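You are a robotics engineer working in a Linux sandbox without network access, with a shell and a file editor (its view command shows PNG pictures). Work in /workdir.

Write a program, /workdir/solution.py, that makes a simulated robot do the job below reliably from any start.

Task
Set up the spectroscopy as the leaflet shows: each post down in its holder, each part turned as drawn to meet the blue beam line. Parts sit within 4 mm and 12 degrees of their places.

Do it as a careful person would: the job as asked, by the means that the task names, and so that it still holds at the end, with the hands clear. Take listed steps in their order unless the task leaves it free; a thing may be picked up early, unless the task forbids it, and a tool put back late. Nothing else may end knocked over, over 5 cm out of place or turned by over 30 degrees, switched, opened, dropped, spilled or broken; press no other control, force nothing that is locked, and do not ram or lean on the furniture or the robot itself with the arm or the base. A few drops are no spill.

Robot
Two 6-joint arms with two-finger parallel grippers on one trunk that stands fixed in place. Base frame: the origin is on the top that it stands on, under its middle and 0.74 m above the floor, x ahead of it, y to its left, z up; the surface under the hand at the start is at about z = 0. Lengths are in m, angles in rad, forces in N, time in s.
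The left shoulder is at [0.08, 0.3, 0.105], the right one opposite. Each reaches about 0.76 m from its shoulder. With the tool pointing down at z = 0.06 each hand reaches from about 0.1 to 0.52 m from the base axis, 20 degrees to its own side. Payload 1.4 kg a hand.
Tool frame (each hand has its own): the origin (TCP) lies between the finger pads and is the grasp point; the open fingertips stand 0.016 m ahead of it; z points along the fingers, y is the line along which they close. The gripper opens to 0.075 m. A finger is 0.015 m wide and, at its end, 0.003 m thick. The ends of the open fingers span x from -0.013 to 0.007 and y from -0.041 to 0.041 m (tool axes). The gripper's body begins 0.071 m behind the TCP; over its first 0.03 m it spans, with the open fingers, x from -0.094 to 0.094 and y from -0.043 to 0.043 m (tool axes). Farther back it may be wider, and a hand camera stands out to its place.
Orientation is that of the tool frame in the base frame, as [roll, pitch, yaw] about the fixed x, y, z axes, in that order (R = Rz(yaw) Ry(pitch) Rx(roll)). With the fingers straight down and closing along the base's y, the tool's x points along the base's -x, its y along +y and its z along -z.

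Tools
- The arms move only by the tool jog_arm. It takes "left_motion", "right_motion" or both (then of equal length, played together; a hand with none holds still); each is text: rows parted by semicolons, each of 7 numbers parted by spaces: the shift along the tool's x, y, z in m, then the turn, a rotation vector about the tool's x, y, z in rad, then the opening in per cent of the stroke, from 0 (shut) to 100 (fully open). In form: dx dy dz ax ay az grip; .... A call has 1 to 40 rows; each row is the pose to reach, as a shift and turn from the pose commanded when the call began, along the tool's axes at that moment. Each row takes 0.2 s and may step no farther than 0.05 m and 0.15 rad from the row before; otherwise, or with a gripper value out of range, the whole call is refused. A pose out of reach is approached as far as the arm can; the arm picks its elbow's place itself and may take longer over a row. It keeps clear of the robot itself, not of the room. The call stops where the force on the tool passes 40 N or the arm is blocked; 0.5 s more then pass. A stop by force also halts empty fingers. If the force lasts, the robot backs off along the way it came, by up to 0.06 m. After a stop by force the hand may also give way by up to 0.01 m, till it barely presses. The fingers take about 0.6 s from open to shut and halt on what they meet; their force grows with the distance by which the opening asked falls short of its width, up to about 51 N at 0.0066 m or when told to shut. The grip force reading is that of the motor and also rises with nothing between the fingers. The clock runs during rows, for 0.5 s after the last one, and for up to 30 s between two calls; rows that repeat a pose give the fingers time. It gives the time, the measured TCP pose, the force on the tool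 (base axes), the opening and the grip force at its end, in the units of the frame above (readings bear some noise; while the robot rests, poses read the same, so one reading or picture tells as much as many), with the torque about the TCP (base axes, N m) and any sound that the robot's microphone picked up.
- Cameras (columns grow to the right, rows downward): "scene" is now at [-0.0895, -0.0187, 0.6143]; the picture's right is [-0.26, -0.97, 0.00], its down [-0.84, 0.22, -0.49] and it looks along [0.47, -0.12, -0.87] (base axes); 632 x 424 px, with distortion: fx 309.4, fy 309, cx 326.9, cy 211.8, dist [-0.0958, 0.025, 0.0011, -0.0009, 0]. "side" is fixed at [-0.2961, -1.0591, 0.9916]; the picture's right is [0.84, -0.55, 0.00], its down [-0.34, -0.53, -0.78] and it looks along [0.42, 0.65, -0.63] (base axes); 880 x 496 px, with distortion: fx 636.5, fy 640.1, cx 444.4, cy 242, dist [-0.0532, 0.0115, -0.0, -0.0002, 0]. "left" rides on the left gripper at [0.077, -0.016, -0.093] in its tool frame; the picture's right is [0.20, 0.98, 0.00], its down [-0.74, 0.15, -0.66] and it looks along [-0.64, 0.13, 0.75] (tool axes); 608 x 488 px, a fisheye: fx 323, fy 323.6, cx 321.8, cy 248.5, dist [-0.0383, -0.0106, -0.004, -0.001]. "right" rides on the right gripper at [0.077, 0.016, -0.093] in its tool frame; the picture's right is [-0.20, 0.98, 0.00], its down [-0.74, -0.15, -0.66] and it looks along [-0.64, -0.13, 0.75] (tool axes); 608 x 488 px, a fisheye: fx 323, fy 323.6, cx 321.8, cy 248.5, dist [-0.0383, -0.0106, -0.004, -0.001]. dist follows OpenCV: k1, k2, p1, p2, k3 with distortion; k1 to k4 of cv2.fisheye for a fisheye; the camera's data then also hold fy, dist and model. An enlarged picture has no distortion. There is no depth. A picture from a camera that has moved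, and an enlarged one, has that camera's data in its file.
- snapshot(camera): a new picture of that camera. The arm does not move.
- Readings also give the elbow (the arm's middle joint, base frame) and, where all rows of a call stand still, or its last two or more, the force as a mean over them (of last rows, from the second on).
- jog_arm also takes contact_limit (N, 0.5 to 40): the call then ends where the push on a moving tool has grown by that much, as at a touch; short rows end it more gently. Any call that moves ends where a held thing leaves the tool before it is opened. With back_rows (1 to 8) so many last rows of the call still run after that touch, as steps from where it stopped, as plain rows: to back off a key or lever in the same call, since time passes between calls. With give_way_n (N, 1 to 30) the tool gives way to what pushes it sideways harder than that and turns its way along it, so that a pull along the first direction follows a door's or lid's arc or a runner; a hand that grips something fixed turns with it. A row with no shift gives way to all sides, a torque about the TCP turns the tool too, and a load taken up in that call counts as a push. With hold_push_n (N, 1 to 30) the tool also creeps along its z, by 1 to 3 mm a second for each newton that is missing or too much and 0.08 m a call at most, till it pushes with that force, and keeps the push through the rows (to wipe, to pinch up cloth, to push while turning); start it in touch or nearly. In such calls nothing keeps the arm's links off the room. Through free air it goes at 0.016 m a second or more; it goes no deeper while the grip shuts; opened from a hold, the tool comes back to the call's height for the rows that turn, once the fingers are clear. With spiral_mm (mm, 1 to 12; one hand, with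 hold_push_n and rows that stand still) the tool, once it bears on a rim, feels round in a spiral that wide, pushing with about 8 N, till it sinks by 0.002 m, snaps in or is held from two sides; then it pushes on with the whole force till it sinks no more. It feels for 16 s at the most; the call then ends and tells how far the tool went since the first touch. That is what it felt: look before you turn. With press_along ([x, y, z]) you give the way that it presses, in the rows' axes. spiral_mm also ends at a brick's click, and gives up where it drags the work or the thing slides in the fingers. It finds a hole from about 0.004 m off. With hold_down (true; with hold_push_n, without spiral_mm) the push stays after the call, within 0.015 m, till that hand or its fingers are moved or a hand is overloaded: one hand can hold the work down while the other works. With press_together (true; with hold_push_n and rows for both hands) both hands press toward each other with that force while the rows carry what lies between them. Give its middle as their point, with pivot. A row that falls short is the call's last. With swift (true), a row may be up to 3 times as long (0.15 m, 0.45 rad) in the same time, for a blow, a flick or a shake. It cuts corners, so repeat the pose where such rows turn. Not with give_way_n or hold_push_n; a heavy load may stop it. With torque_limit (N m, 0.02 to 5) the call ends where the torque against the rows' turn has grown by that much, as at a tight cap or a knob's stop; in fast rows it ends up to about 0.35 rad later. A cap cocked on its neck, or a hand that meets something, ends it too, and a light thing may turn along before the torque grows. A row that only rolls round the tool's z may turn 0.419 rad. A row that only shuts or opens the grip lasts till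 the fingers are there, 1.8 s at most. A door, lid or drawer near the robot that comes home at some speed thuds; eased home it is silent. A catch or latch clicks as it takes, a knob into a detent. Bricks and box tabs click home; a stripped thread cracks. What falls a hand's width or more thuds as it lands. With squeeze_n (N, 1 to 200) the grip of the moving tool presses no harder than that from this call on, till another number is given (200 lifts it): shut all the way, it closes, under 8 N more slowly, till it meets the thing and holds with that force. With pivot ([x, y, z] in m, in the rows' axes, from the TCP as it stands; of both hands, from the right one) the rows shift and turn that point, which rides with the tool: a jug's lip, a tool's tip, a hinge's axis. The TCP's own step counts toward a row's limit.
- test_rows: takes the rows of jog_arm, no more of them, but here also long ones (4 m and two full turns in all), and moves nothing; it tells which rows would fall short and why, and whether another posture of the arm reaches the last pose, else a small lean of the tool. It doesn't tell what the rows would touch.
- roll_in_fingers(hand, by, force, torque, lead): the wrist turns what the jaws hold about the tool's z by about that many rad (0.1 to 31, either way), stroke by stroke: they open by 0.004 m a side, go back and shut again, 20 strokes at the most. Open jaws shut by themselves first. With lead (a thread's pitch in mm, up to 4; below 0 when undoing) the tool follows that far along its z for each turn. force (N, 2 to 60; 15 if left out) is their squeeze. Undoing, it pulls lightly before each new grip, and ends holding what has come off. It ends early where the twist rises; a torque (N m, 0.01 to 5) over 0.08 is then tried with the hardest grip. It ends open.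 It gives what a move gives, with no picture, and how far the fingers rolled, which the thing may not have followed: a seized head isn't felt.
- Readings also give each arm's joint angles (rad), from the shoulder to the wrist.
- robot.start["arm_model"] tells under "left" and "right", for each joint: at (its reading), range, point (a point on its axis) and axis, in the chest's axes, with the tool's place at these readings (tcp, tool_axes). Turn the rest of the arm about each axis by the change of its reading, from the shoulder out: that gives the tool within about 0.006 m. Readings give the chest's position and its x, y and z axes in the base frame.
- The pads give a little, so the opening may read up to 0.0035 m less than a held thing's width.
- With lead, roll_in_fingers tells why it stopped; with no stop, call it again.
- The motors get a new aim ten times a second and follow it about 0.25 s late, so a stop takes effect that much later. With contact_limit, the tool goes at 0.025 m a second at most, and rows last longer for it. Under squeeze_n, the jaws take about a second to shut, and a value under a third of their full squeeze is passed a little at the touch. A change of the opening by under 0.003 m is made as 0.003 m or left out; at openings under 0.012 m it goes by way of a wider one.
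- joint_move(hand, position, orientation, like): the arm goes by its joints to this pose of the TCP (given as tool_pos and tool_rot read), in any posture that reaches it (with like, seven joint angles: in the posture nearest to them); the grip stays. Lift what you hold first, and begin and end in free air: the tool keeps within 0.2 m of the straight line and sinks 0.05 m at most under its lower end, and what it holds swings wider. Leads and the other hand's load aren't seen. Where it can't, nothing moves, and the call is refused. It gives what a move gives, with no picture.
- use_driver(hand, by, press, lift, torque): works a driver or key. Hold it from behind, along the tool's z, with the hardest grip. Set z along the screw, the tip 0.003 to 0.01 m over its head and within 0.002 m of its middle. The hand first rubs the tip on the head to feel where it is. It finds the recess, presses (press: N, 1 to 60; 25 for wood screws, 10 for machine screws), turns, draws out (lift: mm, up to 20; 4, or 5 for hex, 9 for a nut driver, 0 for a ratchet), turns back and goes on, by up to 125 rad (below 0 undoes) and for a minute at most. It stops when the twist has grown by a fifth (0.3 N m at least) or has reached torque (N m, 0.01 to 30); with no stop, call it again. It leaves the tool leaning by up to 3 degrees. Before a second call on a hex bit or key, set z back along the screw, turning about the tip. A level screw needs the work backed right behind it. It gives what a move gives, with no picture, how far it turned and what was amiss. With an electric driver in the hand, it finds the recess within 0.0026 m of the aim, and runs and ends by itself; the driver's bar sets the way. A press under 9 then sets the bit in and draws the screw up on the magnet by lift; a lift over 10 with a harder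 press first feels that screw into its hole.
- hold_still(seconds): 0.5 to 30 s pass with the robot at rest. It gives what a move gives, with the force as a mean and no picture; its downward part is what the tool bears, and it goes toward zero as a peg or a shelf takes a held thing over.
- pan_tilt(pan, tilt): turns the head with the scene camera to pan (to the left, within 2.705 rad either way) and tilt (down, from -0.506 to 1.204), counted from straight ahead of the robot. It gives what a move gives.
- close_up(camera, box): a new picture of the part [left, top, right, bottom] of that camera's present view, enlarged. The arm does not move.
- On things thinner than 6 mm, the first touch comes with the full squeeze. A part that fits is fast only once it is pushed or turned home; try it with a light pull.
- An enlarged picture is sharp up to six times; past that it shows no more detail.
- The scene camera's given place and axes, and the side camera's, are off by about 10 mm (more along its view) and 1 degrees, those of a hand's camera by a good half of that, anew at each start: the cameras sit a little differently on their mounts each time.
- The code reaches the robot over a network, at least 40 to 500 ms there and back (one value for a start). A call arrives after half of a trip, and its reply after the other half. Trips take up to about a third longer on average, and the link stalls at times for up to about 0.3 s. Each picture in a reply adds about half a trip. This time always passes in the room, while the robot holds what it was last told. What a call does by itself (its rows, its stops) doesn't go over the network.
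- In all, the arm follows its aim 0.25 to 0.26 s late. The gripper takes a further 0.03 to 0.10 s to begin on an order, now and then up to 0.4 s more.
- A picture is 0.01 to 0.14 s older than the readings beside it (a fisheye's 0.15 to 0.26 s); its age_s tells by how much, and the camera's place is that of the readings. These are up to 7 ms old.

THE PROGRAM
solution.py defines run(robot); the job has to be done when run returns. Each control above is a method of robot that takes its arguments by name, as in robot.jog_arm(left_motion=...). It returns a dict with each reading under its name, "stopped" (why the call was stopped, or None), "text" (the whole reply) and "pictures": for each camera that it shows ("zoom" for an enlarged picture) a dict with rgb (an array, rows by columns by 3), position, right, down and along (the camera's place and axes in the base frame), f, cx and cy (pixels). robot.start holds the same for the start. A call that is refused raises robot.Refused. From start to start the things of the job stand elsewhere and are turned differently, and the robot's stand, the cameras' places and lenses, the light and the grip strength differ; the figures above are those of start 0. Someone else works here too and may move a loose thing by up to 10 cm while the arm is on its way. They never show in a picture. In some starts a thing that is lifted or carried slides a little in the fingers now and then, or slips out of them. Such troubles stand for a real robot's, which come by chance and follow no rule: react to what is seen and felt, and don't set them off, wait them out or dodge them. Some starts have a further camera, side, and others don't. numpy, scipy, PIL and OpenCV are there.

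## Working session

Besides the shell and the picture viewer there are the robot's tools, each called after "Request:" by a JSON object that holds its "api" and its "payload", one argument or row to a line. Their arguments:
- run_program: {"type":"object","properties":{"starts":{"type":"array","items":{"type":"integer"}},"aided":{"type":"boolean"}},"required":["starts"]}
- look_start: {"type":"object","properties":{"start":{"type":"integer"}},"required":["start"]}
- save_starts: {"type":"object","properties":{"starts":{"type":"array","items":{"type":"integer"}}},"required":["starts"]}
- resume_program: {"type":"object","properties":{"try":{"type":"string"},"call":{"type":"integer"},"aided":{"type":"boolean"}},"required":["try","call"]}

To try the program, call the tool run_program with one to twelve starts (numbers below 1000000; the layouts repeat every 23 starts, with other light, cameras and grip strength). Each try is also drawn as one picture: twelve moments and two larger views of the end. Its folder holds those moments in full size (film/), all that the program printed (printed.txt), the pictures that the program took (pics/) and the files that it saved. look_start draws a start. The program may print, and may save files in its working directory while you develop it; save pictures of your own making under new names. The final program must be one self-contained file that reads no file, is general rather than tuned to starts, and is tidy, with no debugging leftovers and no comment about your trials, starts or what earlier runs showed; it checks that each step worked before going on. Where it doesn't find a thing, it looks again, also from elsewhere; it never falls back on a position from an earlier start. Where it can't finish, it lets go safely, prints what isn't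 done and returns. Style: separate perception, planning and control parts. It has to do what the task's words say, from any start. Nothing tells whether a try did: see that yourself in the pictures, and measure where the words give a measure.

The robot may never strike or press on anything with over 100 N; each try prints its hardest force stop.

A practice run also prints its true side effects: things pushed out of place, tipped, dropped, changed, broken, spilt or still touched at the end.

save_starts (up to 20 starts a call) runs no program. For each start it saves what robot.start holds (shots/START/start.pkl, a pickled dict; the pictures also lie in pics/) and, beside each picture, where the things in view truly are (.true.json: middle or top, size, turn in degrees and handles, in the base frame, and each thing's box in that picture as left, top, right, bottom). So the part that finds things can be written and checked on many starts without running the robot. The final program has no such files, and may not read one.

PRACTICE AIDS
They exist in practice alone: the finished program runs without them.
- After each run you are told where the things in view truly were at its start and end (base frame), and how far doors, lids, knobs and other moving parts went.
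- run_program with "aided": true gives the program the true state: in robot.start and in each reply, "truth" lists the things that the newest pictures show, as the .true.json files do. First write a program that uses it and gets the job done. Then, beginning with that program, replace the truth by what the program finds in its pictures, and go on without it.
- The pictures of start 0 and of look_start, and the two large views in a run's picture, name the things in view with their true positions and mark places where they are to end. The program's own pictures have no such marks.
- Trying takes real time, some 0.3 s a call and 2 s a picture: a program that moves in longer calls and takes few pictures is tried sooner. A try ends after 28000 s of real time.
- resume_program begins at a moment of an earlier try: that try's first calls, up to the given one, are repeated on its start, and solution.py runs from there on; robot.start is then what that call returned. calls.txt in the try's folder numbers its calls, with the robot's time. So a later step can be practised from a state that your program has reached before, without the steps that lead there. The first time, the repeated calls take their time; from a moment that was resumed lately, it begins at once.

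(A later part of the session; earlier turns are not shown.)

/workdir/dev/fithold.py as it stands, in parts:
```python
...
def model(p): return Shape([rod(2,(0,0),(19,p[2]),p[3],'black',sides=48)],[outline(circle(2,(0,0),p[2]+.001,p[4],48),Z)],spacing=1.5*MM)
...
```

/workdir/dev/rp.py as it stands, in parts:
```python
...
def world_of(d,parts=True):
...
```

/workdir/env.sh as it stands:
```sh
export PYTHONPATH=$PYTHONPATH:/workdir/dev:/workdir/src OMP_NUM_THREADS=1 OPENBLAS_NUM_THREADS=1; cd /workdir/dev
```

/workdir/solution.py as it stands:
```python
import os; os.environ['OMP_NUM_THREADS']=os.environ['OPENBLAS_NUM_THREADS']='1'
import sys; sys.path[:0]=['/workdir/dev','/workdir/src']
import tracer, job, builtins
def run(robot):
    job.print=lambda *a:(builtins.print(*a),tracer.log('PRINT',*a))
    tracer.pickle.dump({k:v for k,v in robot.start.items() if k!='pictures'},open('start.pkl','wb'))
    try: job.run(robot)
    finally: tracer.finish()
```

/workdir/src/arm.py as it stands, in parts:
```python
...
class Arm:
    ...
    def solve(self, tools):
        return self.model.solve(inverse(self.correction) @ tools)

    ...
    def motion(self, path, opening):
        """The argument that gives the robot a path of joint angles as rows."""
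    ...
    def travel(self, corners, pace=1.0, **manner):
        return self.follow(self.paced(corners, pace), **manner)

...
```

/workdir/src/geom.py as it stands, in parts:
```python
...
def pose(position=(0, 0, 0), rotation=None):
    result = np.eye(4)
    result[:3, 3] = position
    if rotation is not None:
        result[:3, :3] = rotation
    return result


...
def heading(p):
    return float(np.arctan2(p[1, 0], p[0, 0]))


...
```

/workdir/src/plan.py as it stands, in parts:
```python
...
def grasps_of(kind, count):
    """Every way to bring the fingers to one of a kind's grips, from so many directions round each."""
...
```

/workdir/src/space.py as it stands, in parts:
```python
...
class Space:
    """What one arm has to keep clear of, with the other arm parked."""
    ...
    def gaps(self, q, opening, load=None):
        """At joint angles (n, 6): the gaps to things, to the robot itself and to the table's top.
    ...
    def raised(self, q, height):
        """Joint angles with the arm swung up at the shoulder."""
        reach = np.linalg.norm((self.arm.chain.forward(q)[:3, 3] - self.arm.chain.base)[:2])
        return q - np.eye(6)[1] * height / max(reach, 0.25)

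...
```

Request:
{"api": "run_program", "payload": {
  "starts": [112,110,108,107,117,103,137,93]
}}

```text
start 112: the program ran to its end; ended at 1138 s after 639 calls; force stops 0; side effects: none; picture: runs/025_start112/film.png
truly, at the start (base frame, m): spectroscopy breadboard middle [0.304, 0.15, 0.028], turned -129.0 degrees; cell cradle middle [0.192, 0.482, 0.036], turned -74.0 degrees; red mirror middle [0.472, 0.481, 0.052], turned 4.0 degrees; cube table middle [0.644, 0.41, 0.035], turned 162.0 degrees; red mirror middle [0.391, -0.264, 0.022], turned 159.0 degrees; green detector middle [0.55, -0.123, 0.053], turned 1.0 degrees; blue collimator middle [0.312, 0.542, 0.046], turned 179.0 degrees; gold waveplate middle [0.182, 0.398, 0.048], turned -29.0 degrees; black iris middle [0.198, -0.282, 0.051], turned -88.0 degrees; red mirror middle [0.56, -0.247, 0.022], turned -20.0 degrees; polarising cube middle [0.126, -0.069, 0.01], turned 41.0 degrees; vapour cell middle [0.155, -0.179, 0.013], turned 140.0 degrees; heater jacket middle [0.305, -0.225, 0.016], turned 0.0 degrees; optics stand middle [0.408, -0.117, 0.013], turned -90.0 degrees; optics stand middle [0.375, 0.435, 0.013], turned -90.0 degrees; cell rest middle [0.29, -0.125, 0.007], turned -90.0 degrees
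truly, at the end (base frame, m): spectroscopy breadboard middle [0.304, 0.15, 0.028], turned -129.0 degrees; cell cradle middle [0.386, 0.137, 0.061], turned 51.0 degrees; red mirror middle [0.444, 0.208, 0.074], turned -38.0 degrees; cube table middle [0.334, 0.072, 0.061], turned -129.0 degrees; red mirror middle [0.154, 0.111, 0.074], turned 96.0 degrees; green detector middle [0.28, 0.116, 0.078], turned 52.0 degrees; blue collimator middle [0.324, 0.288, 0.072], turned -39.0 degrees; gold waveplate middle [0.272, 0.225, 0.074], turned -39.0 degrees; black iris middle [0.224, 0.166, 0.076], turned -39.0 degrees; red mirror middle [0.297, -0.005, 0.074], turned -175.0 degrees; polarising cube middle [0.334, 0.072, 0.101], turned 51.0 degrees; vapour cell middle [0.387, 0.138, 0.102], turned -129.0 degrees; heater jacket middle [0.387, 0.137, 0.103], turned 51.0 degrees
All parts are set up.

start 110: the program ran to its end; ended at 1370 s after 688 calls; force stops 0; side effects: none; picture: runs/025_start110/film.png
truly, at the start (base frame, m): spectroscopy breadboard middle [0.372, 0.256, 0.028], turned -90.0 degrees; cell cradle middle [0.588, 0.546, 0.036], turned 3.0 degrees; red mirror middle [0.435, 0.671, 0.022], turned -171.0 degrees; cube table middle [0.207, 0.178, 0.035], turned -153.0 degrees; red mirror middle [0.357, -0.144, 0.022], turned -50.0 degrees; green detector middle [0.443, 0.053, 0.053], turned -32.0 degrees; blue collimator middle [0.149, 0.573, 0.046], turned 81.0 degrees; gold waveplate middle [0.451, 0.452, 0.048], turned 130.0 degrees; black iris middle [0.292, 0.06, 0.051], turned 131.0 degrees; red mirror middle [0.119, 0.03, 0.022], turned -61.0 degrees; polarising cube middle [0.103, -0.107, 0.01], turned -138.0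 degrees; vapour cell middle [0.28, -0.039, 0.02], turned -99.0 degrees; heater jacket middle [0.141, -0.229, 0.016], turned 147.0 degrees; spectroscopy leaflet middle [0.619, 0.288, 0.133], turned -91.0 degrees; optics stand middle [0.375, 0.535, 0.013], turned -90.0 degrees; optics stand middle [0.408, -0.017, 0.013], turned -90.0 degrees
truly, at the end (base frame, m): spectroscopy breadboard middle [0.372, 0.256, 0.028], turned -90.0 degrees; cell cradle middle [0.444, 0.298, 0.061], turned 88.0 degrees; red mirror middle [0.279, 0.132, 0.074], turned 128.0 degrees; cube table middle [0.444, 0.214, 0.061], turned 180.0 degrees; red mirror middle [0.444, 0.389, 0.074], turned 0.0 degrees; green detector middle [0.374, 0.214, 0.078], turned 90.0 degrees; blue collimator middle [0.3, 0.375, 0.072], turned -1.0 degrees; gold waveplate middle [0.3, 0.294, 0.074], turned -180.0 degrees; black iris middle [0.3, 0.218, 0.076], turned -180.0 degrees; red mirror middle [0.464, 0.131, 0.074], turned -135.0 degrees; polarising cube middle [0.444, 0.214, 0.101], turned -90.0 degrees; vapour cell middle [0.443, 0.298, 0.102], turned -92.0 degrees; heater jacket middle [0.444, 0.298, 0.103], turned -92.0 degrees
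All parts are set up.

start 108: the program ran to its end; ended at 2401 s after 1182 calls; force stops 0; side effects: none; picture: runs/025_start108/film.png
truly, at the start (base frame, m): spectroscopy breadboard middle [0.265, 0.141, 0.028], turned 177.0 degrees; cell cradle middle [0.188, 0.53, 0.036], turned -26.0 degrees; red mirror middle [0.54, 0.455, 0.022], turned -136.0 degrees; cube table middle [0.292, 0.616, 0.035], turned -160.0 degrees; red mirror middle [0.161, -0.069, 0.022], turned -66.0 degrees; green detector middle [0.419, -0.024, 0.053], turned 173.0 degrees; blue collimator middle [0.455, 0.517, 0.046], turned 91.0 degrees; black iris middle [0.264, -0.334, 0.051], turned 29.0 degrees; red mirror middle [0.292, -0.04, 0.022], turned 116.0 degrees; polarising cube middle [0.34, -0.22, 0.01], turned 28.0 degrees; vapour cell middle [0.471, 0.168, 0.013], turned 113.0 degrees; heater jacket middle [0.565, -0.161, 0.016], turned 97.0 degrees; optics stand middle [0.375, 0.435, 0.013], turned -90.0 degrees; optics stand middle [0.408, -0.117, 0.013], turned -90.0 degrees; cell rest middle [0.29, -0.125, 0.007], turned -90.0 degrees; spectroscopy leaflet middle [0.613, 0.143, 0.133], turned -91.0 degrees
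truly, at the end (base frame, m): spectroscopy breadboard middle [0.265, 0.141, 0.028], turned 177.0 degrees; cell cradle middle [0.304, 0.067, 0.061], turned -1.0 degrees; red mirror middle [0.146, 0.239, 0.074], turned 42.0 degrees; cube table middle [0.22, 0.071, 0.061], turned 177.0 degrees; red mirror middle [0.395, 0.062, 0.074], turned -93.0 degrees; green detector middle [0.223, 0.14, 0.078], turned -3.0 degrees; blue collimator middle [0.388, 0.206, 0.072], turned -93.0 degrees; gold waveplate middle [0.142, 0.358, 0.048], turned -57.0 degrees; black iris middle [0.231, 0.214, 0.076], turned -93.0 degrees; red mirror middle [0.136, 0.055, 0.074], turned 132.0 degrees; polarising cube middle [0.22, 0.071, 0.101], turned 177.0 degrees; vapour cell middle [0.304, 0.068, 0.102], turned 179.0 degrees; heater jacket middle [0.303, 0.067, 0.103], turned 179.0 degrees
the arm would come too near the robot at the waveplate
the arm would come too near the robot at the waveplate
the arm would come too near the robot at the waveplate
the arm would come too near the robot at the waveplate
the arm would come too near the robot at the waveplate
the arm would come too near the robot at the waveplate
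the arm would come too near the robot at the waveplate
the arm would come too near the robot at the waveplate
the arm would come too near the robot at the waveplate
the arm would come too near the robot at the waveplate
the arm would come too near the robot at the waveplate
the arm would come too near the robot at the waveplate
the arm would come too near the robot at the waveplate
the arm would come too near the robot at the waveplate
the arm would come too near the robot at the waveplate
the arm would come too near the robot at the waveplate
Not done: waveplate

start 107: the program ran to its end; ended at 2147 s after 1257 calls; force stops 0; side effects: none; picture: runs/025_start107/film.png
truly, at the start (base frame, m): spectroscopy breadboard middle [0.307, 0.077, 0.028], turned -91.0 degrees; cell cradle middle [0.451, 0.329, 0.04], turned -89.0 degrees; red mirror middle [0.344, 0.492, 0.022], turned -171.0 degrees; cube table middle [0.472, 0.194, 0.035], turned -92.0 degrees; red mirror middle [0.196, -0.252, 0.022], turned -170.0 degrees; green detector middle [0.204, -0.152, 0.053], turned -100.0 degrees; blue collimator middle [0.621, 0.373, 0.046], turned -49.0 degrees; gold waveplate middle [0.524, 0.332, 0.048], turned 168.0 degrees; black iris middle [0.303, -0.345, 0.051], turned 98.0 degrees; red mirror middle [0.194, -0.385, 0.022], turned 59.0 degrees; polarising cube middle [0.456, -0.078, 0.01], turned -81.0 degrees; vapour cell middle [0.296, -0.217, 0.02], turned -116.0 degrees; heater jacket middle [0.109, -0.127, 0.016], turned 38.0 degrees; optics stand middle [0.371, 0.328, 0.013], turned -89.0 degrees; optics stand middle [0.408, -0.217, 0.013], turned -90.0 degrees; cell rest middle [0.296, -0.217, 0.007], turned -116.0 degrees
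truly, at the end (base frame, m): spectroscopy breadboard middle [0.307, 0.077, 0.028], turned -91.0 degrees; cell cradle middle [0.38, 0.118, 0.061], turned 87.0 degrees; red mirror middle [0.381, 0.209, 0.074], turned -1.0 degrees; cube table middle [0.379, 0.034, 0.061], turned -91.0 degrees; red mirror middle [0.397, -0.049, 0.074], turned -136.0 degrees; green detector middle [0.309, 0.035, 0.078], turned 89.0 degrees; blue collimator middle [0.237, 0.197, 0.072], turned 0.0 degrees; gold waveplate middle [0.236, 0.116, 0.074], turned 179.0 degrees; black iris middle [0.235, 0.04, 0.076], turned -180.0 degrees; red mirror middle [0.214, -0.046, 0.074], turned 134.0 degrees; polarising cube middle [0.378, 0.034, 0.101], turned -91.0 degrees; vapour cell middle [0.379, 0.118, 0.102], turned -92.0 degrees; heater jacket middle [0.38, 0.118, 0.103], turned -92.0 degrees; optics stand middle [0.371, 0.328, 0.013], turned -89.0 degrees
the mirror did not go in
the fingers did not close on the cell as they should
the fingers did not close on the collimator as they should
the collimator is not where it was
All parts are set up.

start 117: the program ran to its end; ended at 1033 s after 640 calls; force stops 0; side effects: none; picture: runs/025_start117/film.png
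truly, at the start (base frame, m): spectroscopy breadboard middle [0.249, 0.017, 0.028], turned -13.0 degrees; cell cradle middle [0.388, 0.346, 0.036], turned -170.0 degrees; red mirror middle [0.277, 0.239, 0.041], turned 149.0 degrees; cube table middle [0.557, 0.27, 0.035], turned 131.0 degrees; red mirror middle [0.347, -0.137, 0.023], turned -58.0 degrees; green detector middle [0.265, -0.385, 0.053], turned 117.0 degrees; blue collimator middle [0.466, 0.121, 0.046], turned 153.0 degrees; gold waveplate middle [0.313, 0.416, 0.048], turned 58.0 degrees; black iris middle [0.521, -0.265, 0.051], turned 54.0 degrees; red mirror middle [0.534, -0.429, 0.022], turned 112.0 degrees; polarising cube middle [0.454, -0.099, 0.01], turned -177.0 degrees; vapour cell middle [0.18, -0.248, 0.013], turned 54.0 degrees; heater jacket middle [0.534, -0.325, 0.016], turned 15.0 degrees; optics stand middle [0.383, 0.267, 0.013], turned -82.0 degrees; optics stand middle [0.408, -0.267, 0.013], turned -90.0 degrees; cell rest middle [0.29, -0.275, 0.007], turned -90.0 degrees
truly, at the end (base frame, m): spectroscopy breadboard middle [0.249, 0.017, 0.028], turned -13.0 degrees; cell cradle middle [0.225, 0.097, 0.061], turned 167.0 degrees; red mirror middle [0.136, 0.118, 0.074], turned 77.0 degrees; cube table middle [0.306, 0.078, 0.061], turned 77.0 degrees; red mirror middle [0.391, 0.079, 0.074], turned -58.0 degrees; green detector middle [0.291, 0.01, 0.078], turned 167.0 degrees; blue collimator middle [0.117, -0.026, 0.072], turned 76.0 degrees; gold waveplate middle [0.196, -0.044, 0.074], turned -103.0 degrees; black iris middle [0.27, -0.061, 0.076], turned 78.0 degrees; red mirror middle [0.35, -0.1, 0.074], turned -148.0 degrees; polarising cube middle [0.307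, 0.078, 0.101], turned 167.0 degrees; vapour cell middle [0.224, 0.097, 0.102], turned -12.0 degrees; heater jacket middle [0.224, 0.098, 0.103], turned 168.0 degrees; cell rest middle [0.29, -0.275, 0.007], turned -90.0 degrees; optics stand middle [0.408, -0.267, 0.013], turned -90.0 degrees
All parts are set up.

start 103: the program ran to its end; ended at 1348 s after 766 calls; force stops 0; side effects: none; picture: runs/025_start103/film.png
truly, at the start (base frame, m): spectroscopy breadboard middle [0.296, -0.033, 0.028], turned -3.0 degrees; cell cradle middle [0.168, 0.238, 0.036], turned 36.0 degrees; red mirror middle [0.189, 0.35, 0.022], turned 169.0 degrees; cube table middle [0.397, 0.347, 0.035], turned 166.0 degrees; red mirror middle [0.19, -0.241, 0.022], turned 103.0 degrees; green detector middle [0.476, -0.196, 0.053], turned 58.0 degrees; blue collimator middle [0.571, 0.272, 0.046], turned -67.0 degrees; gold waveplate middle [0.332, 0.13, 0.048], turned 179.0 degrees; black iris middle [0.174, -0.327, 0.051], turned 173.0 degrees; red mirror middle [0.197, -0.46, 0.022], turned 4.0 degrees; polarising cube middle [0.534, -0.433, 0.01], turned -9.0 degrees; vapour cell middle [0.36, -0.563, 0.013], turned 96.0 degrees; heater jacket middle [0.366, -0.431, 0.016], turned -15.0 degrees; optics stand middle [0.375, 0.235, 0.013], turned -90.0 degrees; cell rest middle [0.29, -0.325, 0.007], turned -90.0 degrees; optics stand middle [0.408, -0.317, 0.013], turned -90.0 degrees
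truly, at the end (base frame, m): spectroscopy breadboard middle [0.296, -0.033, 0.028], turned -3.0 degrees; cell cradle middle [0.258, 0.041, 0.061], turned -4.0 degrees; red mirror middle [0.426, 0.052, 0.074], turned -48.0 degrees; cube table middle [0.342, 0.037, 0.061], turned 86.0 degrees; red mirror middle [0.167, 0.046, 0.074], turned 87.0 degrees; green detector middle [0.338, -0.033, 0.078], turned 177.0 degrees; blue collimator middle [0.173, -0.098, 0.072], turned 88.0 degrees; gold waveplate middle [0.254, -0.103, 0.074], turned -93.0 degrees; black iris middle [0.33, -0.107, 0.076], turned -93.0 degrees; red mirror middle [0.416, -0.132, 0.074], turned -138.0 degrees; polarising cube middle [0.342, 0.037, 0.101], turned -4.0 degrees; vapour cell middle [0.258, 0.041, 0.102], turned -4.0 degrees; heater jacket middle [0.258, 0.041, 0.103], turned -4.0 degrees; cell rest middle [0.29, -0.325, 0.007], turned -90.0 degrees; optics stand middle [0.408, -0.317, 0.013], turned -90.0 degrees
the breadboard is not seen where it was
the mirror is not where it was
All parts are set up.

start 137: the program ran to its end; ended at 1370 s after 721 calls; force stops 0; side effects: none; picture: runs/025_start137/film.png
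truly, at the start (base frame, m): spectroscopy breadboard middle [0.257, 0.019, 0.028], turned 1.0 degrees; cell cradle middle [0.304, 0.379, 0.036], turned 44.0 degrees; red mirror middle [0.167, 0.221, 0.022], turned 149.0 degrees; cube table middle [0.37, 0.19, 0.039], turned -90.0 degrees; red mirror middle [0.571, -0.39, 0.022], turned 111.0 degrees; green detector middle [0.147, -0.227, 0.053], turned -15.0 degrees; blue collimator middle [0.398, 0.389, 0.046], turned 174.0 degrees; gold waveplate middle [0.386, 0.334, 0.048], turned -26.0 degrees; black iris middle [0.101, -0.174, 0.051], turned -102.0 degrees; red mirror middle [0.41, -0.167, 0.022], turned -173.0 degrees; polarising cube middle [0.543, -0.311, 0.01], turned -104.0 degrees; vapour cell middle [0.234, -0.41, 0.013], turned 175.0 degrees; heater jacket middle [0.363, -0.436, 0.016], turned -22.0 degrees; optics stand middle [0.375, 0.235, 0.013], turned -90.0 degrees; cell rest middle [0.29, -0.325, 0.007], turned -90.0 degrees; optics stand middle [0.408, -0.317, 0.013], turned -90.0 degrees
truly, at the end (base frame, m): spectroscopy breadboard middle [0.257, 0.019, 0.028], turned 1.0 degrees; cell cradle middle [0.214, 0.091, 0.061], turned 2.0 degrees; red mirror middle [0.123, 0.09, 0.074], turned 91.0 degrees; cube table middle [0.298, 0.092, 0.061], turned -89.0 degrees; red mirror middle [0.383, -0.071, 0.074], turned -134.0 degrees; green detector middle [0.299, 0.022, 0.078], turned -180.0 degrees; blue collimator middle [0.138, -0.054, 0.072], turned 90.0 degrees; gold waveplate middle [0.219, -0.053, 0.074], turned -89.0 degrees; black iris middle [0.295, -0.053, 0.076], turned -89.0 degrees; red mirror middle [0.381, 0.112, 0.074], turned -44.0 degrees; polarising cube middle [0.297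, 0.092, 0.101], turned -179.0 degrees; vapour cell middle [0.213, 0.092, 0.103], turned 2.0 degrees; heater jacket middle [0.214, 0.091, 0.104], turned -178.0 degrees; cell rest middle [0.29, -0.325, 0.007], turned -90.0 degrees; optics stand middle [0.408, -0.317, 0.013], turned -90.0 degrees; optics stand middle [0.375, 0.235, 0.013], turned -90.0 degrees
All parts are set up.

start 93: the program ran to its end; ended at 1356 s after 805 calls; force stops 0; side effects: none; picture: runs/025_start93/film.png
truly, at the start (base frame, m): spectroscopy breadboard middle [0.303, 0.034, 0.028], turned 177.0 degrees; cell cradle middle [0.158, 0.448, 0.036], turned -17.0 degrees; red mirror middle [0.35, 0.203, 0.022], turned 142.0 degrees; cube table middle [0.536, 0.419, 0.035], turned 62.0 degrees; red mirror middle [0.449, -0.363, 0.022], turned -18.0 degrees; green detector middle [0.252, -0.123, 0.053], turned -144.0 degrees; blue collimator middle [0.208, 0.35, 0.046], turned 20.0 degrees; gold waveplate middle [0.558, 0.323, 0.048], turned -81.0 degrees; black iris middle [0.28, -0.295, 0.051], turned 28.0 degrees; red mirror middle [0.562, -0.204, 0.022], turned 152.0 degrees; polarising cube middle [0.156, -0.284, 0.01], turned 45.0 degrees; vapour cell middle [0.128, -0.198, 0.013], turned 163.0 degrees; heater jacket middle [0.347, -0.377, 0.016], turned -122.0 degrees; optics stand middle [0.375, 0.335, 0.013], turned -90.0 degrees; optics stand middle [0.423, -0.203, 0.013], turned -89.0 degrees; cell rest middle [0.29, -0.225, 0.007], turned -90.0 degrees
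truly, at the end (base frame, m): spectroscopy breadboard middle [0.303, 0.034, 0.028], turned 177.0 degrees; cell cradle middle [0.341, -0.04, 0.061], turned -3.0 degrees; red mirror middle [0.173, -0.051, 0.074], turned 130.0 degrees; cube table middle [0.257, -0.035, 0.061], turned 87.0 degrees; red mirror middle [0.432, -0.045, 0.074], turned -93.0 degrees; green detector middle [0.261, 0.034, 0.078], turned -3.0 degrees; blue collimator middle [0.426, 0.1, 0.072], turned -93.0 degrees; gold waveplate middle [0.345, 0.104, 0.074], turned -94.0 degrees; black iris middle [0.269, 0.108, 0.076], turned 86.0 degrees; red mirror middle [0.183, 0.133, 0.074], turned 42.0 degrees; polarising cube middle [0.257, -0.035, 0.101], turned -3.0 degrees; vapour cell middle [0.341, -0.041, 0.103], turned -3.0 degrees; heater jacket middle [0.341, -0.04, 0.104], turned -3.0 degrees; optics stand middle [0.375, 0.335, 0.013], turned -90.0 degrees
the fingers did not close on the mirror as they should
the mirror lies differently than planned for
the hand was held up on its way to the cell
the arm would come too near the robot at the cell
the arm would come too near the robot at the cell
the arm would come too near the robot at the cell
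the arm would come too near the robot at the cell
the arm would come too near the robot at the cell
the arm would come too near the robot at the cell
All parts are set up.
```

```bash
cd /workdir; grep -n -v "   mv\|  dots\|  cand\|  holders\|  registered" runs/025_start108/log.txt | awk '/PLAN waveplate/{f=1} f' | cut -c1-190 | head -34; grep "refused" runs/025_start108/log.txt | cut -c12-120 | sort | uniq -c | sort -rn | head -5
```

```text
627:[1297 1251] PLAN waveplate 10.6 L w12/28/28 lean 30/30 goal
631:[1305 1264]   update waveplate 0.51 sight 0.97 [0. 0. 0.] [-0.1  0.4  0.6] at [133.5 365.4  48. ] v093_waveplate
632:[1306 1264]    refused (row 4: the arm would meet the robot's body; short by 0.007 m and 0.0 rad; no clear postur
633:[1306 1264] PRINT the arm would come too near the robot at the waveplate
634:[1306 1264] PLAN waveplate 16.8 L w12/28/28 lean 0/0 goal
637:[1310 1270]   update waveplate 0.54 sight 0.99 [0. 0. 0.] [0.3 0.1 0.1] at [133.5 365.4  48. ] v094_waveplate
638:[1311 1270]    refused (row 3: the arm would meet the robot's body; short by 0.011 m and 0.0 rad; no clear postur
639:[1311 1270] PRINT the arm would come too near the robot at the waveplate
640:[1311 1270] PLAN waveplate 18.0 L w12/28/28 lean 45/45 goal
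643:[1316 1277]   update waveplate 0.54 sight 0.98 [0. 0. 0.] [-0.   0.2  0.1] at [133.5 365.4  48. ] v095_waveplate
644:[1316 1277]    refused (row 3: the arm would meet the robot's body; short by 0.008 m and 0.0 rad; no clear postur
645:[1316 1277] PRINT the arm would come too near the robot at the waveplate
646:[1317 1277] PLAN waveplate 25.2 L w12/28/28 lean 15/15 goal
647:[1317 1277] PLAN collimator 7.3 L w11/27/27 lean 15/15 goal
648:[1320 1277]    route 21 lack 3.7
652:[1327 1292]   update collimator 0.51 sight 0.88 [ 0.2 -0.4  0.3] [0.1 0.2 0. ] at [445.8 530.   46.1] v096_collimator
656:[1332 1298]   update collimator 0.48 sight 0.90 [-0.  -0.   0.2] [0.  0.2 0.2] at [445.7 529.9  46.3] v097_collimator
661:[1338 1308]  closed collimator width 11.4 of 11.8 [ 0.3 -0.   0.2] [ 0.1  0.1 -0. ]
663:[1343 1311]   inhand 0.34 0.34 [-0.6 -0.1 -0.4] [ 0.1 -0.1 -0.1] v098_held
664:[1350 1311]    route 99 lack 3.9
668:[1368 1329]   inhand 0.66 0.66 [0.1 0.1 0.2] [0.1 0.4 0.2] v099_held
671:[1374 1333]   inhand 0.64 0.64 [ 0.   0.  -0.1] [0.1 0.  0.1] v100_held
677:[1389 1346]  down to 20.0 [-0.7 -0.5 22.1] [-0.1 -0.  -0.3] F [-2.2  0.2 -1.1]
679:[1395 1350]  down to -2.5 [-0.4 -0.4  0.1] [-0.  -0.2  0. ] F [-0.9 -0.6 -1.6]
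684:[1402 1356]   update collimator 0.59 sight 0.79 [-0.1  0.2 -1. ] [ 0.1 -0.1  0.3] at [383.9 217.8  70.7] v101_collimator
685:[1403 1356] PLAN jacket 12.2 R w53/69/69 lean 28/30 table, R w35/51/51 lean 30/29 goal
686:[1404 1356]    route 17 lack 0.8
691:[1414 1372]   update jacket 0.78 sight 1.00 [0. 0. 0.] [ 0.  -0.3  0.4] at [ 567.6 -146.6   16.6] v102_jacket
695:[1420 1379]   update jacket 0.78 sight 1.00 [0. 0. 0.] [ 0.1 -0.1  0.2] at [ 567.6 -146.6   16.6] v103_jacket
699:[1426 1387]  closed jacket width 52.8 of 53.0 [ 0.2 -0.3  2.1] [ 0.2 -0.2 -0.1]
701:[1431 1390]   inhand 0.78 0.78 [ 0.6 -0.1 -0.2] [-0.2 -0.4  0.1] v104_held
703:[1443 1399]   inhand 0.79 0.79 [-0.  -0.   0.1] [ 0.2 -0.2 -0.1] v105_held
705:[1448 1404]   inhand 0.79 0.79 [ 0.   0.  -0.1] [-0.   0.1  0. ] v106_held
711:[1461 1417]  down to -2.5 [3.4 0.2 1. ] [-0.2 -0.4  0.1] F [-1.2  0.   4.1]
      2     refused (row 4: the arm would meet the robot's body; short by 0.003 m and 0.0 rad; no clear postur
      2     refused (row 3: the arm would meet the robot's body; short by 0.006 m and 0.0 rad; no clear postur
      2     refused (row 2: the arm would meet the robot's body; short by 0.011 m and 0.0 rad; no clear postur
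      1     refused (row 4: the arm would meet the robot's body; short by 0.014 m and 0.0 rad; no clear postur
      1     refused (row 4: the arm would meet the robot's body; short by 0.01 m and 0.0 rad; no clear posture
```

```bash
cd /workdir; grep -n -v "   mv\|  dots\|  cand\|  holders\|  registered" runs/025_start93/log.txt | awk '/PLAN cell/{f=1} f' | grep -v update | cut -c1-170 | head -34; sed -n '/#--/,$p' src/body.py | head -70
```

```text
447:[ 786  715] PLAN cell 5.3 L w25/41/41 lean 15/15 goal
457:[ 797  731] PRINT the hand was held up on its way to the cell
458:[ 797  731] PLAN cell 5.4 R w25/41/41 lean 15/14 goal
464:[ 808  746]    refused (row 3: the arm would meet the robot's body; short by 0.014 m and 0.0 rad; no clear postur
465:[ 808  746] PRINT the arm would come too near the robot at the cell
466:[ 808  746] PLAN cell 5.6 R w25/41/41 lean 15/14 goal
471:[ 817  756]    refused (row 1: the arm would meet the robot's body; short by 0.019 m and 0.0 rad; no clear postur
472:[ 817  756] PRINT the arm would come too near the robot at the cell
473:[ 817  756] PLAN cell 9.2 L w25/41/41 lean 30/29 goal
479:[ 829  772]    refused (row 1: the arm would meet the robot's body; short by 0.013 m and 0.017 rad; no clear post
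480:[ 829  772] PRINT the arm would come too near the robot at the cell
481:[ 829  772] PLAN cell 11.8 R w25/41/41 lean 14/14 goal
491:[ 844  792]    refused (row 2: the arm would meet the robot's body; short by 0.007 m and 0.0 rad; another posture
492:[ 844  792] PRINT the arm would come too near the robot at the cell
493:[ 845  792] PLAN cell 12.4 R w25/41/41 lean 15/14 goal
498:[ 854  805]    refused (row 1: the arm would meet the robot's body; short by 0.013 m and 0.017 rad; no clear post
499:[ 854  805] PRINT the arm would come too near the robot at the cell
500:[ 857  805] PLAN cell 12.5 L w25/41/41 lean 0/0 table, L w25/41/41 lean 15/14 goal
506:[ 869  822]    refused (row 2: the arm would meet the robot's body; short by 0.014 m and 0.0 rad; no clear postur
507:[ 869  822] PRINT the arm would come too near the robot at the cell
508:[ 871  822] PLAN cell 12.7 R w25/41/41 lean 15/15 table, R w25/41/41 lean 15/14 goal
521:[ 892  850]  closed cell width 25.0 of 25.4 [-0.3 -0.6  0.1] [-0.1  0.1 -0.1]
523:[ 897  854]   inhand 0.50 0.50 [ 0.2 -0.1 -0.8] [-0.2 -0.1  0.6] v073_held
526:[ 910  863]   inhand 0.48 0.48 [-0.  -0.   0.1] [-0.  -0.   0.1] v074_held
528:[ 915  867]   inhand 0.55 0.55 [ 0.1  0.  -0.2] [ 0.1 -0.  -0.2] v075_held
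534:[ 928  879]  down to -2.5 [ 1.2 -1.1  0.9] [-0.2 -0.1 -0. ] F [0.9 1.9 1.1]
536:[ 931  880]  down to -2.5 [ 0.9 -1.1  0.9] [-0.3 -0.2  0.3] F [0.7 0.5 2.7]
542:[ 936  886] PLAN cell 4.4 R w25/41/41 lean 12/14 goal
554:[ 955  910]  closed cell width 25.0 of 25.4 [-0.3  0.4 -0.1] [ 0.2  0.5 -0. ]
556:[ 960  913]   inhand 0.39 0.39 [-0.9  0.1  0.7] [-0.1 -0.3 -0.4] v079_held
559:[ 969  920]   inhand 0.45 0.45 [ 0.2 -0.2 -0.2] [ 0.  -0.1  0.3] v080_held
563:[ 974  924]   inhand 0.47 0.47 [ 0.3  0.  -0.3] [-0.   0.  -0.1] v082_held
568:[ 984  932]  down to -1.5 [-0.5 -0.5  2.2] [ 0.1 -0.4  0. ] F [-0.6  0.4  1.1]
570:[ 986  933]  down to -2.5 [-0.2 -0.4  2. ] [ 0.4 -0.5  0.2] F [-1.6 -1.4 -0.4]
#--
# ======================================================================
# The robot's body: the hand in its tool frame, and balls that cover an arm
# ======================================================================

STROKE = 75 * MM
PAD = np.array([-2, 0, 7]) * MM
# Sections of a finger in mm: z, the x of its slanted edge, its inner and its outer y.
FINGER_SECTIONS = np.array([(15.5, -5.3, 0, 2.5), (-11.7, -29, 1.1, 7.45), (-50, -63, 2.8, 23.7), (-71, -70, 3, 26)])
FINGER_FRONT = 6.6


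def finger_pieces(sign, opening=0.0):
    sections = [[(x, sign * (y + opening / MM / 2), z) for x in (far, FINGER_FRONT) for y in (inner, outer)]
                for z, far, inner, outer in FINGER_SECTIONS]
    return [solid(a + b, "black") for a, b in zip(sections, sections[1:])]


def finger_points():
    points = []
    for z in (15.5, 11, 6, 0, -6, -12, -21, -31, -41, -51, -61, -71):
        far, inner, outer = (np.interp(-z, -FINGER_SECTIONS[:, 0], column) for column in FINGER_SECTIONS.T[1:])
        count = int((FINGER_FRONT - far) / (7 - 0.15 * z)) + 2
        points += [(x, y, z) for x in np.linspace(far, FINGER_FRONT, count) for y in (inner, outer)]
    return np.array(points) * MM


FINGERS = {sign: Shape(finger_pieces(sign), spacing=10 * MM) for sign in SIGNS}
FINGER_POINTS = finger_points()
PALM = Shape([block((-94, 9), (-64, 64), (-101, -62), "black")], spacing=20 * MM)
PALM_BALLS = np.array([(x, y, -86, 17) for x in np.linspace(-80, -7, 5) for y in np.linspace(-31, 31, 4)]
                      + [(-44, 0, -120, 38), (-44, 0, -160, 40)]) * MM
HAND_CORNERS = np.array([(x, y, -86, 17) for x in (-80, -7) for y in (-31, 31)] + [(82, 0, -100, 23)]) * MM


def hand_balls(opening, camera):
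    """Rows of (x, y, z, radius) that cover a hand whose camera sits at the given pose."""
    fingers = np.concatenate([(FINGER_POINTS + Y * opening / 2) * (1, sign, 1) for sign in SIGNS])
    lens = camera[:3, 3] - 8 * MM * camera[:3, 2]
    stalk = [(*(lens + share * (np.array([0, 0, -0.125]) - lens)), 11 * MM) for share in (0.3, 0.55, 0.8)]
    slides = [(x, sign * (opening / 2 + 0.014), -0.076, 0.014) for x in np.linspace(-0.083, -0.005, 5) for sign in SIGNS]
    return np.r_[np.c_[fingers, np.zeros(len(fingers))], slides, PALM_BALLS, stalk, [(*lens, 23 * MM)]]


def hand_blockers(tool, opening):
    """Shapes and poses of the pieces of a hand that its own camera sees."""
    return [(FINGERS[sign], tool @ pose(Y * sign * opening / 2)) for sign in SIGNS] + [(PALM, tool)]


def arm_balls(chain, q):
    """Balls (..., n, 4) that cover the links from the shoulder to the wrist."""
    joints = chain.skeleton(q)
    shoulder, elbow, bend, wrist = (joints[..., k, :] for k in range(4))
    normal = unit(np.cross(Z, shoulder - chain.base))
    crank = elbow - 0.058 * np.cross(normal, unit(bend - elbow))
    centres = ([shoulder + share * (elbow - shoulder) for share in np.linspace(0.15, 1, 7)]
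               + [crank + share * (bend - crank) for share in np.linspace(0.1, 1, 7)]
               + [wrist, wrist - 0.055 * np.cross(normal, unit(wrist - bend))])
    radii = np.array([42, 40, 40, 40, 42, 46, 52, 50, 44, 40, 40, 40, 42, 46, 42, 42]) * MM
    centres = np.stack(centres, -2)
    return np.concatenate([centres, np.broadcast_to(radii[:, None], centres.shape[:-1] + (1,))], -1)


def moved_balls(tools, balls):
    """Balls of the tool frame at the tool poses (..., 4, 4)."""
    centres = balls[:, :3] @ np.swapaxes(tools[..., :3, :3], -1, -2) + tools[..., None, :3, 3]
    return np.concatenate([centres, np.broadcast_to(balls[:, 3:], centres.shape[:-1] + (1,))], -1)


# What stands fixed: the head's pole, and each arm's foot with its plate.
```

```bash
cd /workdir; . ./env.sh; sed -n '/^# What stands fixed/,$p' ../src/body.py; sed -n '/#--/,$p' ../src/kin.py | sed -n '5,60p'; grep -h "refused" ../runs/025_start93/log.txt | head -2; head -c 1500 exp_body.py
```

```text
# What stands fixed: the head's pole, and each arm's foot with its plate.
POLE_BALLS = np.array([(0.01 - 0.3 * z, 0, z, 0.048 if z < 0.12 else 0.035) for z in np.arange(0.02, 0.45, 0.035)]
                      + [(-0.13, 0, z, 0.09) for z in (0.5, 0.56, 0.62)])
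ARM_FOOT = Shape([block((-38, 38), (-102, 102), (0, 8), "black"), rod(2, (0, 0), (0, 65), 42, "black", sides=8),
                  rod(2, (0, 0), (65, 145), 58, "black", sides=8)], spacing=20 * MM)
FOOT_HULL = Shape([(np.r_[ARM_FOOT.pieces[0][0], ARM_FOOT.pieces[1][0]], "black"), ARM_FOOT.pieces[2]], spacing=20 * MM)

class Chain:
    """Base yaw, three pitch joints, a side joint and a roll; sizes come from the arm model."""

    def __init__(self, model, chest):
        used = [i for i, axis in enumerate(model["axis"]) if np.any(axis)]
        self.used = used
        self.at = np.array(model["at"], float)[used]
        self.limits = np.array(model["range"], float)[used]
        self.points = np.array(model["point"], float)[used] + chest
        self.axes = unit(np.array(model["axis"], float)[used])
        left, _, right = np.linalg.svd(np.array(model["tool_axes"], float).T)
        self.tool = pose(np.array(model["tcp"]) + chest, left @ right)
        self.sense = float(np.sign(self.axes[0, 2]))
        self.base = self.points[0] * (1, 1, 0)
        p, roll_axis = self.points, self.tool[:3, 2]
        wrist = p[5] + roll_axis * np.dot(p[4] - p[5], roll_axis)
        self.shoulder = np.array([np.linalg.norm((p[1] - p[0])[:2]), p[1, 2]])
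        self.lengths = [np.linalg.norm(b - a) for a, b in ((p[1], p[2]), (p[2], p[3]), (p[3], wrist))]
        self.crank = angle_between(p[2] - p[1], p[3] - p[2]) - self.at[2]
        self.wrist_in_tool = apply(inverse(self.tool), wrist)
        self.twists = np.zeros((6, 4, 4))
        self.twists[:, :3, :3] = np.cross(np.eye(3), self.axes[:, None])
        self.twists[:, :3, 3] = np.cross(self.points, self.axes)

    def forward(self, q):
        """Tool poses for joint angles (..., 6)."""
        moved = np.eye(4)
        for twist, angle in zip(self.twists, np.moveaxis(q - self.at, -1, 0)):
            angle = angle[..., None, None]
            moved = moved @ (np.eye(4) + np.sin(angle) * twist + (1 - np.cos(angle)) * (twist @ twist))
        return moved @ self.tool

    def solve(self, tools, offsets=0.0):
        """Joint angles for tool poses (..., 4, 4), and how far they stay inside their ranges."""
        tools = np.asarray(tools)
        along, across = tools[..., :3, 2], tools[..., :3, 0]
        wrist = tools[..., :3, 3] + tools[..., :3, :3] @ self.wrist_in_tool - self.base
        azimuth = np.arctan2(wrist[..., 1], wrist[..., 0])
        out = np.stack([np.cos(azimuth), np.sin(azimuth), 0 * azimuth], -1)
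        normal = np.cross(Z, out)
        side = np.arcsin(np.clip((along * normal).sum(-1), -1, 1))
        pitch = np.arctan2((along * out).sum(-1), along[..., 2]) % (2 * np.pi)
        upper, fore, last = self.lengths
        r = np.hypot(wrist[..., 0], wrist[..., 1]) - last * np.sin(pitch) - self.shoulder[0]
        z = wrist[..., 2] - last * np.cos(pitch) - self.shoulder[1]
        cosine = (r * r + z * z - upper ** 2 - fore ** 2) / (2 * upper * fore)
        bend = np.arccos(np.clip(cosine, -1, 1))
        lift = np.arctan2(r, z) - np.arctan2(fore * np.sin(bend), upper + fore * np.cos(bend))
        unrolled = np.cos(pitch)[..., None] * out - np.sin(pitch)[..., None] * Z
        roll = np.arctan2((np.cross(unrolled, across) * along).sum(-1), (unrolled * across).sum(-1))
        q = np.stack([self.sense * azimuth, lift, bend - self.crank, pitch - lift - bend + self.crank,
                      np.pi / 2 - self.sense * side, self.sense * roll], -1) - offsets
        margin = np.minimum(q - self.limits[:, 0], self.limits[:, 1] - q).min(-1)
        margin = np.minimum(margin, 2 * np.hypot(wrist[..., 0], wrist[..., 1]) - 0.07)
        return q, np.minimum(margin, np.where(cosine < 1, bend - 0.25, 0.75 - cosine))
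[ 808  746]    refused (row 3: the arm would meet the robot's body; short by 0.014 m and 0.0 rad; no clear postur
[ 817  756]    refused (row 1: the arm would meet the robot's body; short by 0.019 m and 0.0 rad; no clear postur
import os; os.environ['OMP_NUM_THREADS']=os.environ['OPENBLAS_NUM_THREADS']='1'
import sys,pickle,time; sys.path[:0]=['/workdir/dev','/workdir/src']
from space import *
def run(robot):
    arms=[Arm(robot,s) for s in('left','right')]; rng=np.random.default_rng(0); L=[]
    for a in arms: a.travel([a.q-np.eye(6)[1]*.5,PARK])
    arm=arms[0]; c=arm.chain; W=World([a.chain.base for a in arms]); sp=Space(W,arm,arms[1].balls()); sp.low[:]=-2; sp.high[:]=2
    t0=time.time()
    while len(L)<450 and time.time()-t0<420:
        site=len(L)%3; centre=np.array([(0.06,.3,0),(0.06,-.3,0),(0.0,0,0)][site])
        az=rng.uniform(-2,2); p=centre+rng.uniform(.05,.16)*np.array([np.cos(az),np.sin(az),0])+Z*rng.uniform(.02,.1)
        b=rng.uniform(0,7); R=turn(rng.uniform(0,1.3)*np.array([np.cos(b),np.sin(b),0]))@turn(Z*rng.uniform(0,7))@np.diag([-1.,1,-1])
        T=pose(p,R); way=unit(Z*rng.uniform(.2,1)+unit((p-centre)*(1,1,0))*rng.uniform(0,1))
        Ts=np.array([shifted(T,way*h) for h in np.linspace(.1,0,21)]); q,m=c.solve(Ts)
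        if m.min()<.05 or np.abs(np.diff(q,axis=0)).max()>.1: continue
        w=rng.choice([.025,.05,.075]); cl=sp.clearance(q[[0,-1]],w)
        if cl[0]<.02 or cl[1]>.008: continue
        top=q[0]-np.eye(6)[1]*.3; path=np.r_[np.linspace(arm.aim,top,13)[1:],np.linspace(top,q[0],4)[1:-1],q]
        if c.solve(c.forward(path))[1].min()<.03: continue
        rows=inverse(c.forward(arm.aim))@c.forward(path)
        try: r=robot.test_rows(left_motion=";".join(" ".
```

```bash
cd /workdir; . ./env.sh; cat > exp_ask.py <<'E'
import os; os.environ['OMP_NUM_THREADS']=os.environ['OPENBLAS_NUM_THREADS']='1'
import sys,pickle,time; sys.path[:0]=['/workdir/dev','/workdir/src']
from rp import *
from job import *
def run(robot):
    old,W=world_of('/workdir/runs/025_start108'); arms=[Arm(robot,s) for s in('left','right')]
    for a,o in zip(arms,old): a.model.errors,a.model.camera=o.model.errors,o.model.camera; a.travel([a.q-np.eye(6)[1]*.5,PARK])
    p=[p for p in W.parts if p.kind.name=='waveplate'][0]; W.parts=[p]; print(p.centre,heading(p.pose)); out=[]; t0=time.time()
    for arm,other in (arms,arms[::-1]):
        sp=Space(W,arm,other,[p]); G=grasps_of(p.kind,48); T=p.pose@np.array([g.tool for g in G])
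        q,m=arm.model.solve(np.array([T@pose(-Z*BACK),T,pose(Z*.03)@T]))
        for n in np.flatnonzero(m.min(0)>.02):
            w=G[n].width+.008; g=sp.gaps(q[:,n],w).min(1)
            if g[0]<0 or g[1]<-.012: continue
            top=sp.raised(q[0,n],.15); path=np.r_[np.linspace(arm.aim,top,16)[1:],np.linspace(top,q[0,n],5)[1:],np.linspace(q[0,n],q[1,n],5)[1:]]
            try: text=robot.test_rows(**arm.motion(path,w))['text']
            except robot.Refused as e: text='REFUSED '+str(e)
            one=robot.test_rows(**arm.motion(q[1:2,n],w))['text'] if len(out)%6==0 else None
            out.append((arm.side,n,w,q[:,n],T[n],g,text,one))
    pickle.dump(out,open('ask.pkl','wb')); print(len(out),time.time()-t0)
E
cp exp_ask.py ../solution.py
```

```text
(no output)
```

Request:
{"api": "run_program", "payload": {
  "starts": [108]
}}

```text
start 108: the program ran to its end; ended at 28 s after 44 calls; force stops 0; side effects: none; picture: runs/026_start108/film.png
truly, at the start (base frame, m): spectroscopy breadboard middle [0.265, 0.141, 0.028], turned 177.0 degrees; cell cradle middle [0.188, 0.53, 0.036], turned -26.0 degrees; red mirror middle [0.54, 0.455, 0.022], turned -136.0 degrees; cube table middle [0.292, 0.616, 0.035], turned -160.0 degrees; red mirror middle [0.161, -0.069, 0.022], turned -66.0 degrees; green detector middle [0.419, -0.024, 0.053], turned 173.0 degrees; blue collimator middle [0.455, 0.517, 0.046], turned 91.0 degrees; black iris middle [0.264, -0.334, 0.051], turned 29.0 degrees; red mirror middle [0.292, -0.04, 0.022], turned 116.0 degrees; polarising cube middle [0.34, -0.22, 0.01], turned 28.0 degrees; vapour cell middle [0.471, 0.168, 0.013], turned 113.0 degrees; heater jacket middle [0.565, -0.161, 0.016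], turned 97.0 degrees; optics stand middle [0.375, 0.435, 0.013], turned -90.0 degrees; optics stand middle [0.408, -0.117, 0.013], turned -90.0 degrees; cell rest middle [0.29, -0.125, 0.007], turned -90.0 degrees; spectroscopy leaflet middle [0.613, 0.143, 0.133], turned -91.0 degrees
truly, at the end (base frame, m): spectroscopy breadboard middle [0.265, 0.141, 0.028], turned 177.0 degrees; cell cradle middle [0.188, 0.53, 0.036], turned -26.0 degrees; red mirror middle [0.54, 0.455, 0.022], turned -136.0 degrees; cube table middle [0.292, 0.616, 0.035], turned -160.0 degrees; red mirror middle [0.161, -0.069, 0.022], turned -66.0 degrees; green detector middle [0.419, -0.024, 0.053], turned 173.0 degrees; blue collimator middle [0.455, 0.517, 0.046], turned 91.0 degrees; gold waveplate middle [0.142, 0.358, 0.048], turned -57.0 degrees; black iris middle [0.264, -0.334, 0.051], turned 29.0 degrees; red mirror middle [0.292, -0.04, 0.022], turned 116.0 degrees; polarising cube middle [0.34, -0.22, 0.01], turned 28.0 degrees; vapour cell middle [0.471, 0.168, 0.013], turned 113.0 degrees; heater jacket middle [0.565, -0.161, 0.016], turned 97.0 degrees
[0.13 0.37 0.05] 2.1536805839833653
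36 12.281793355941772
```

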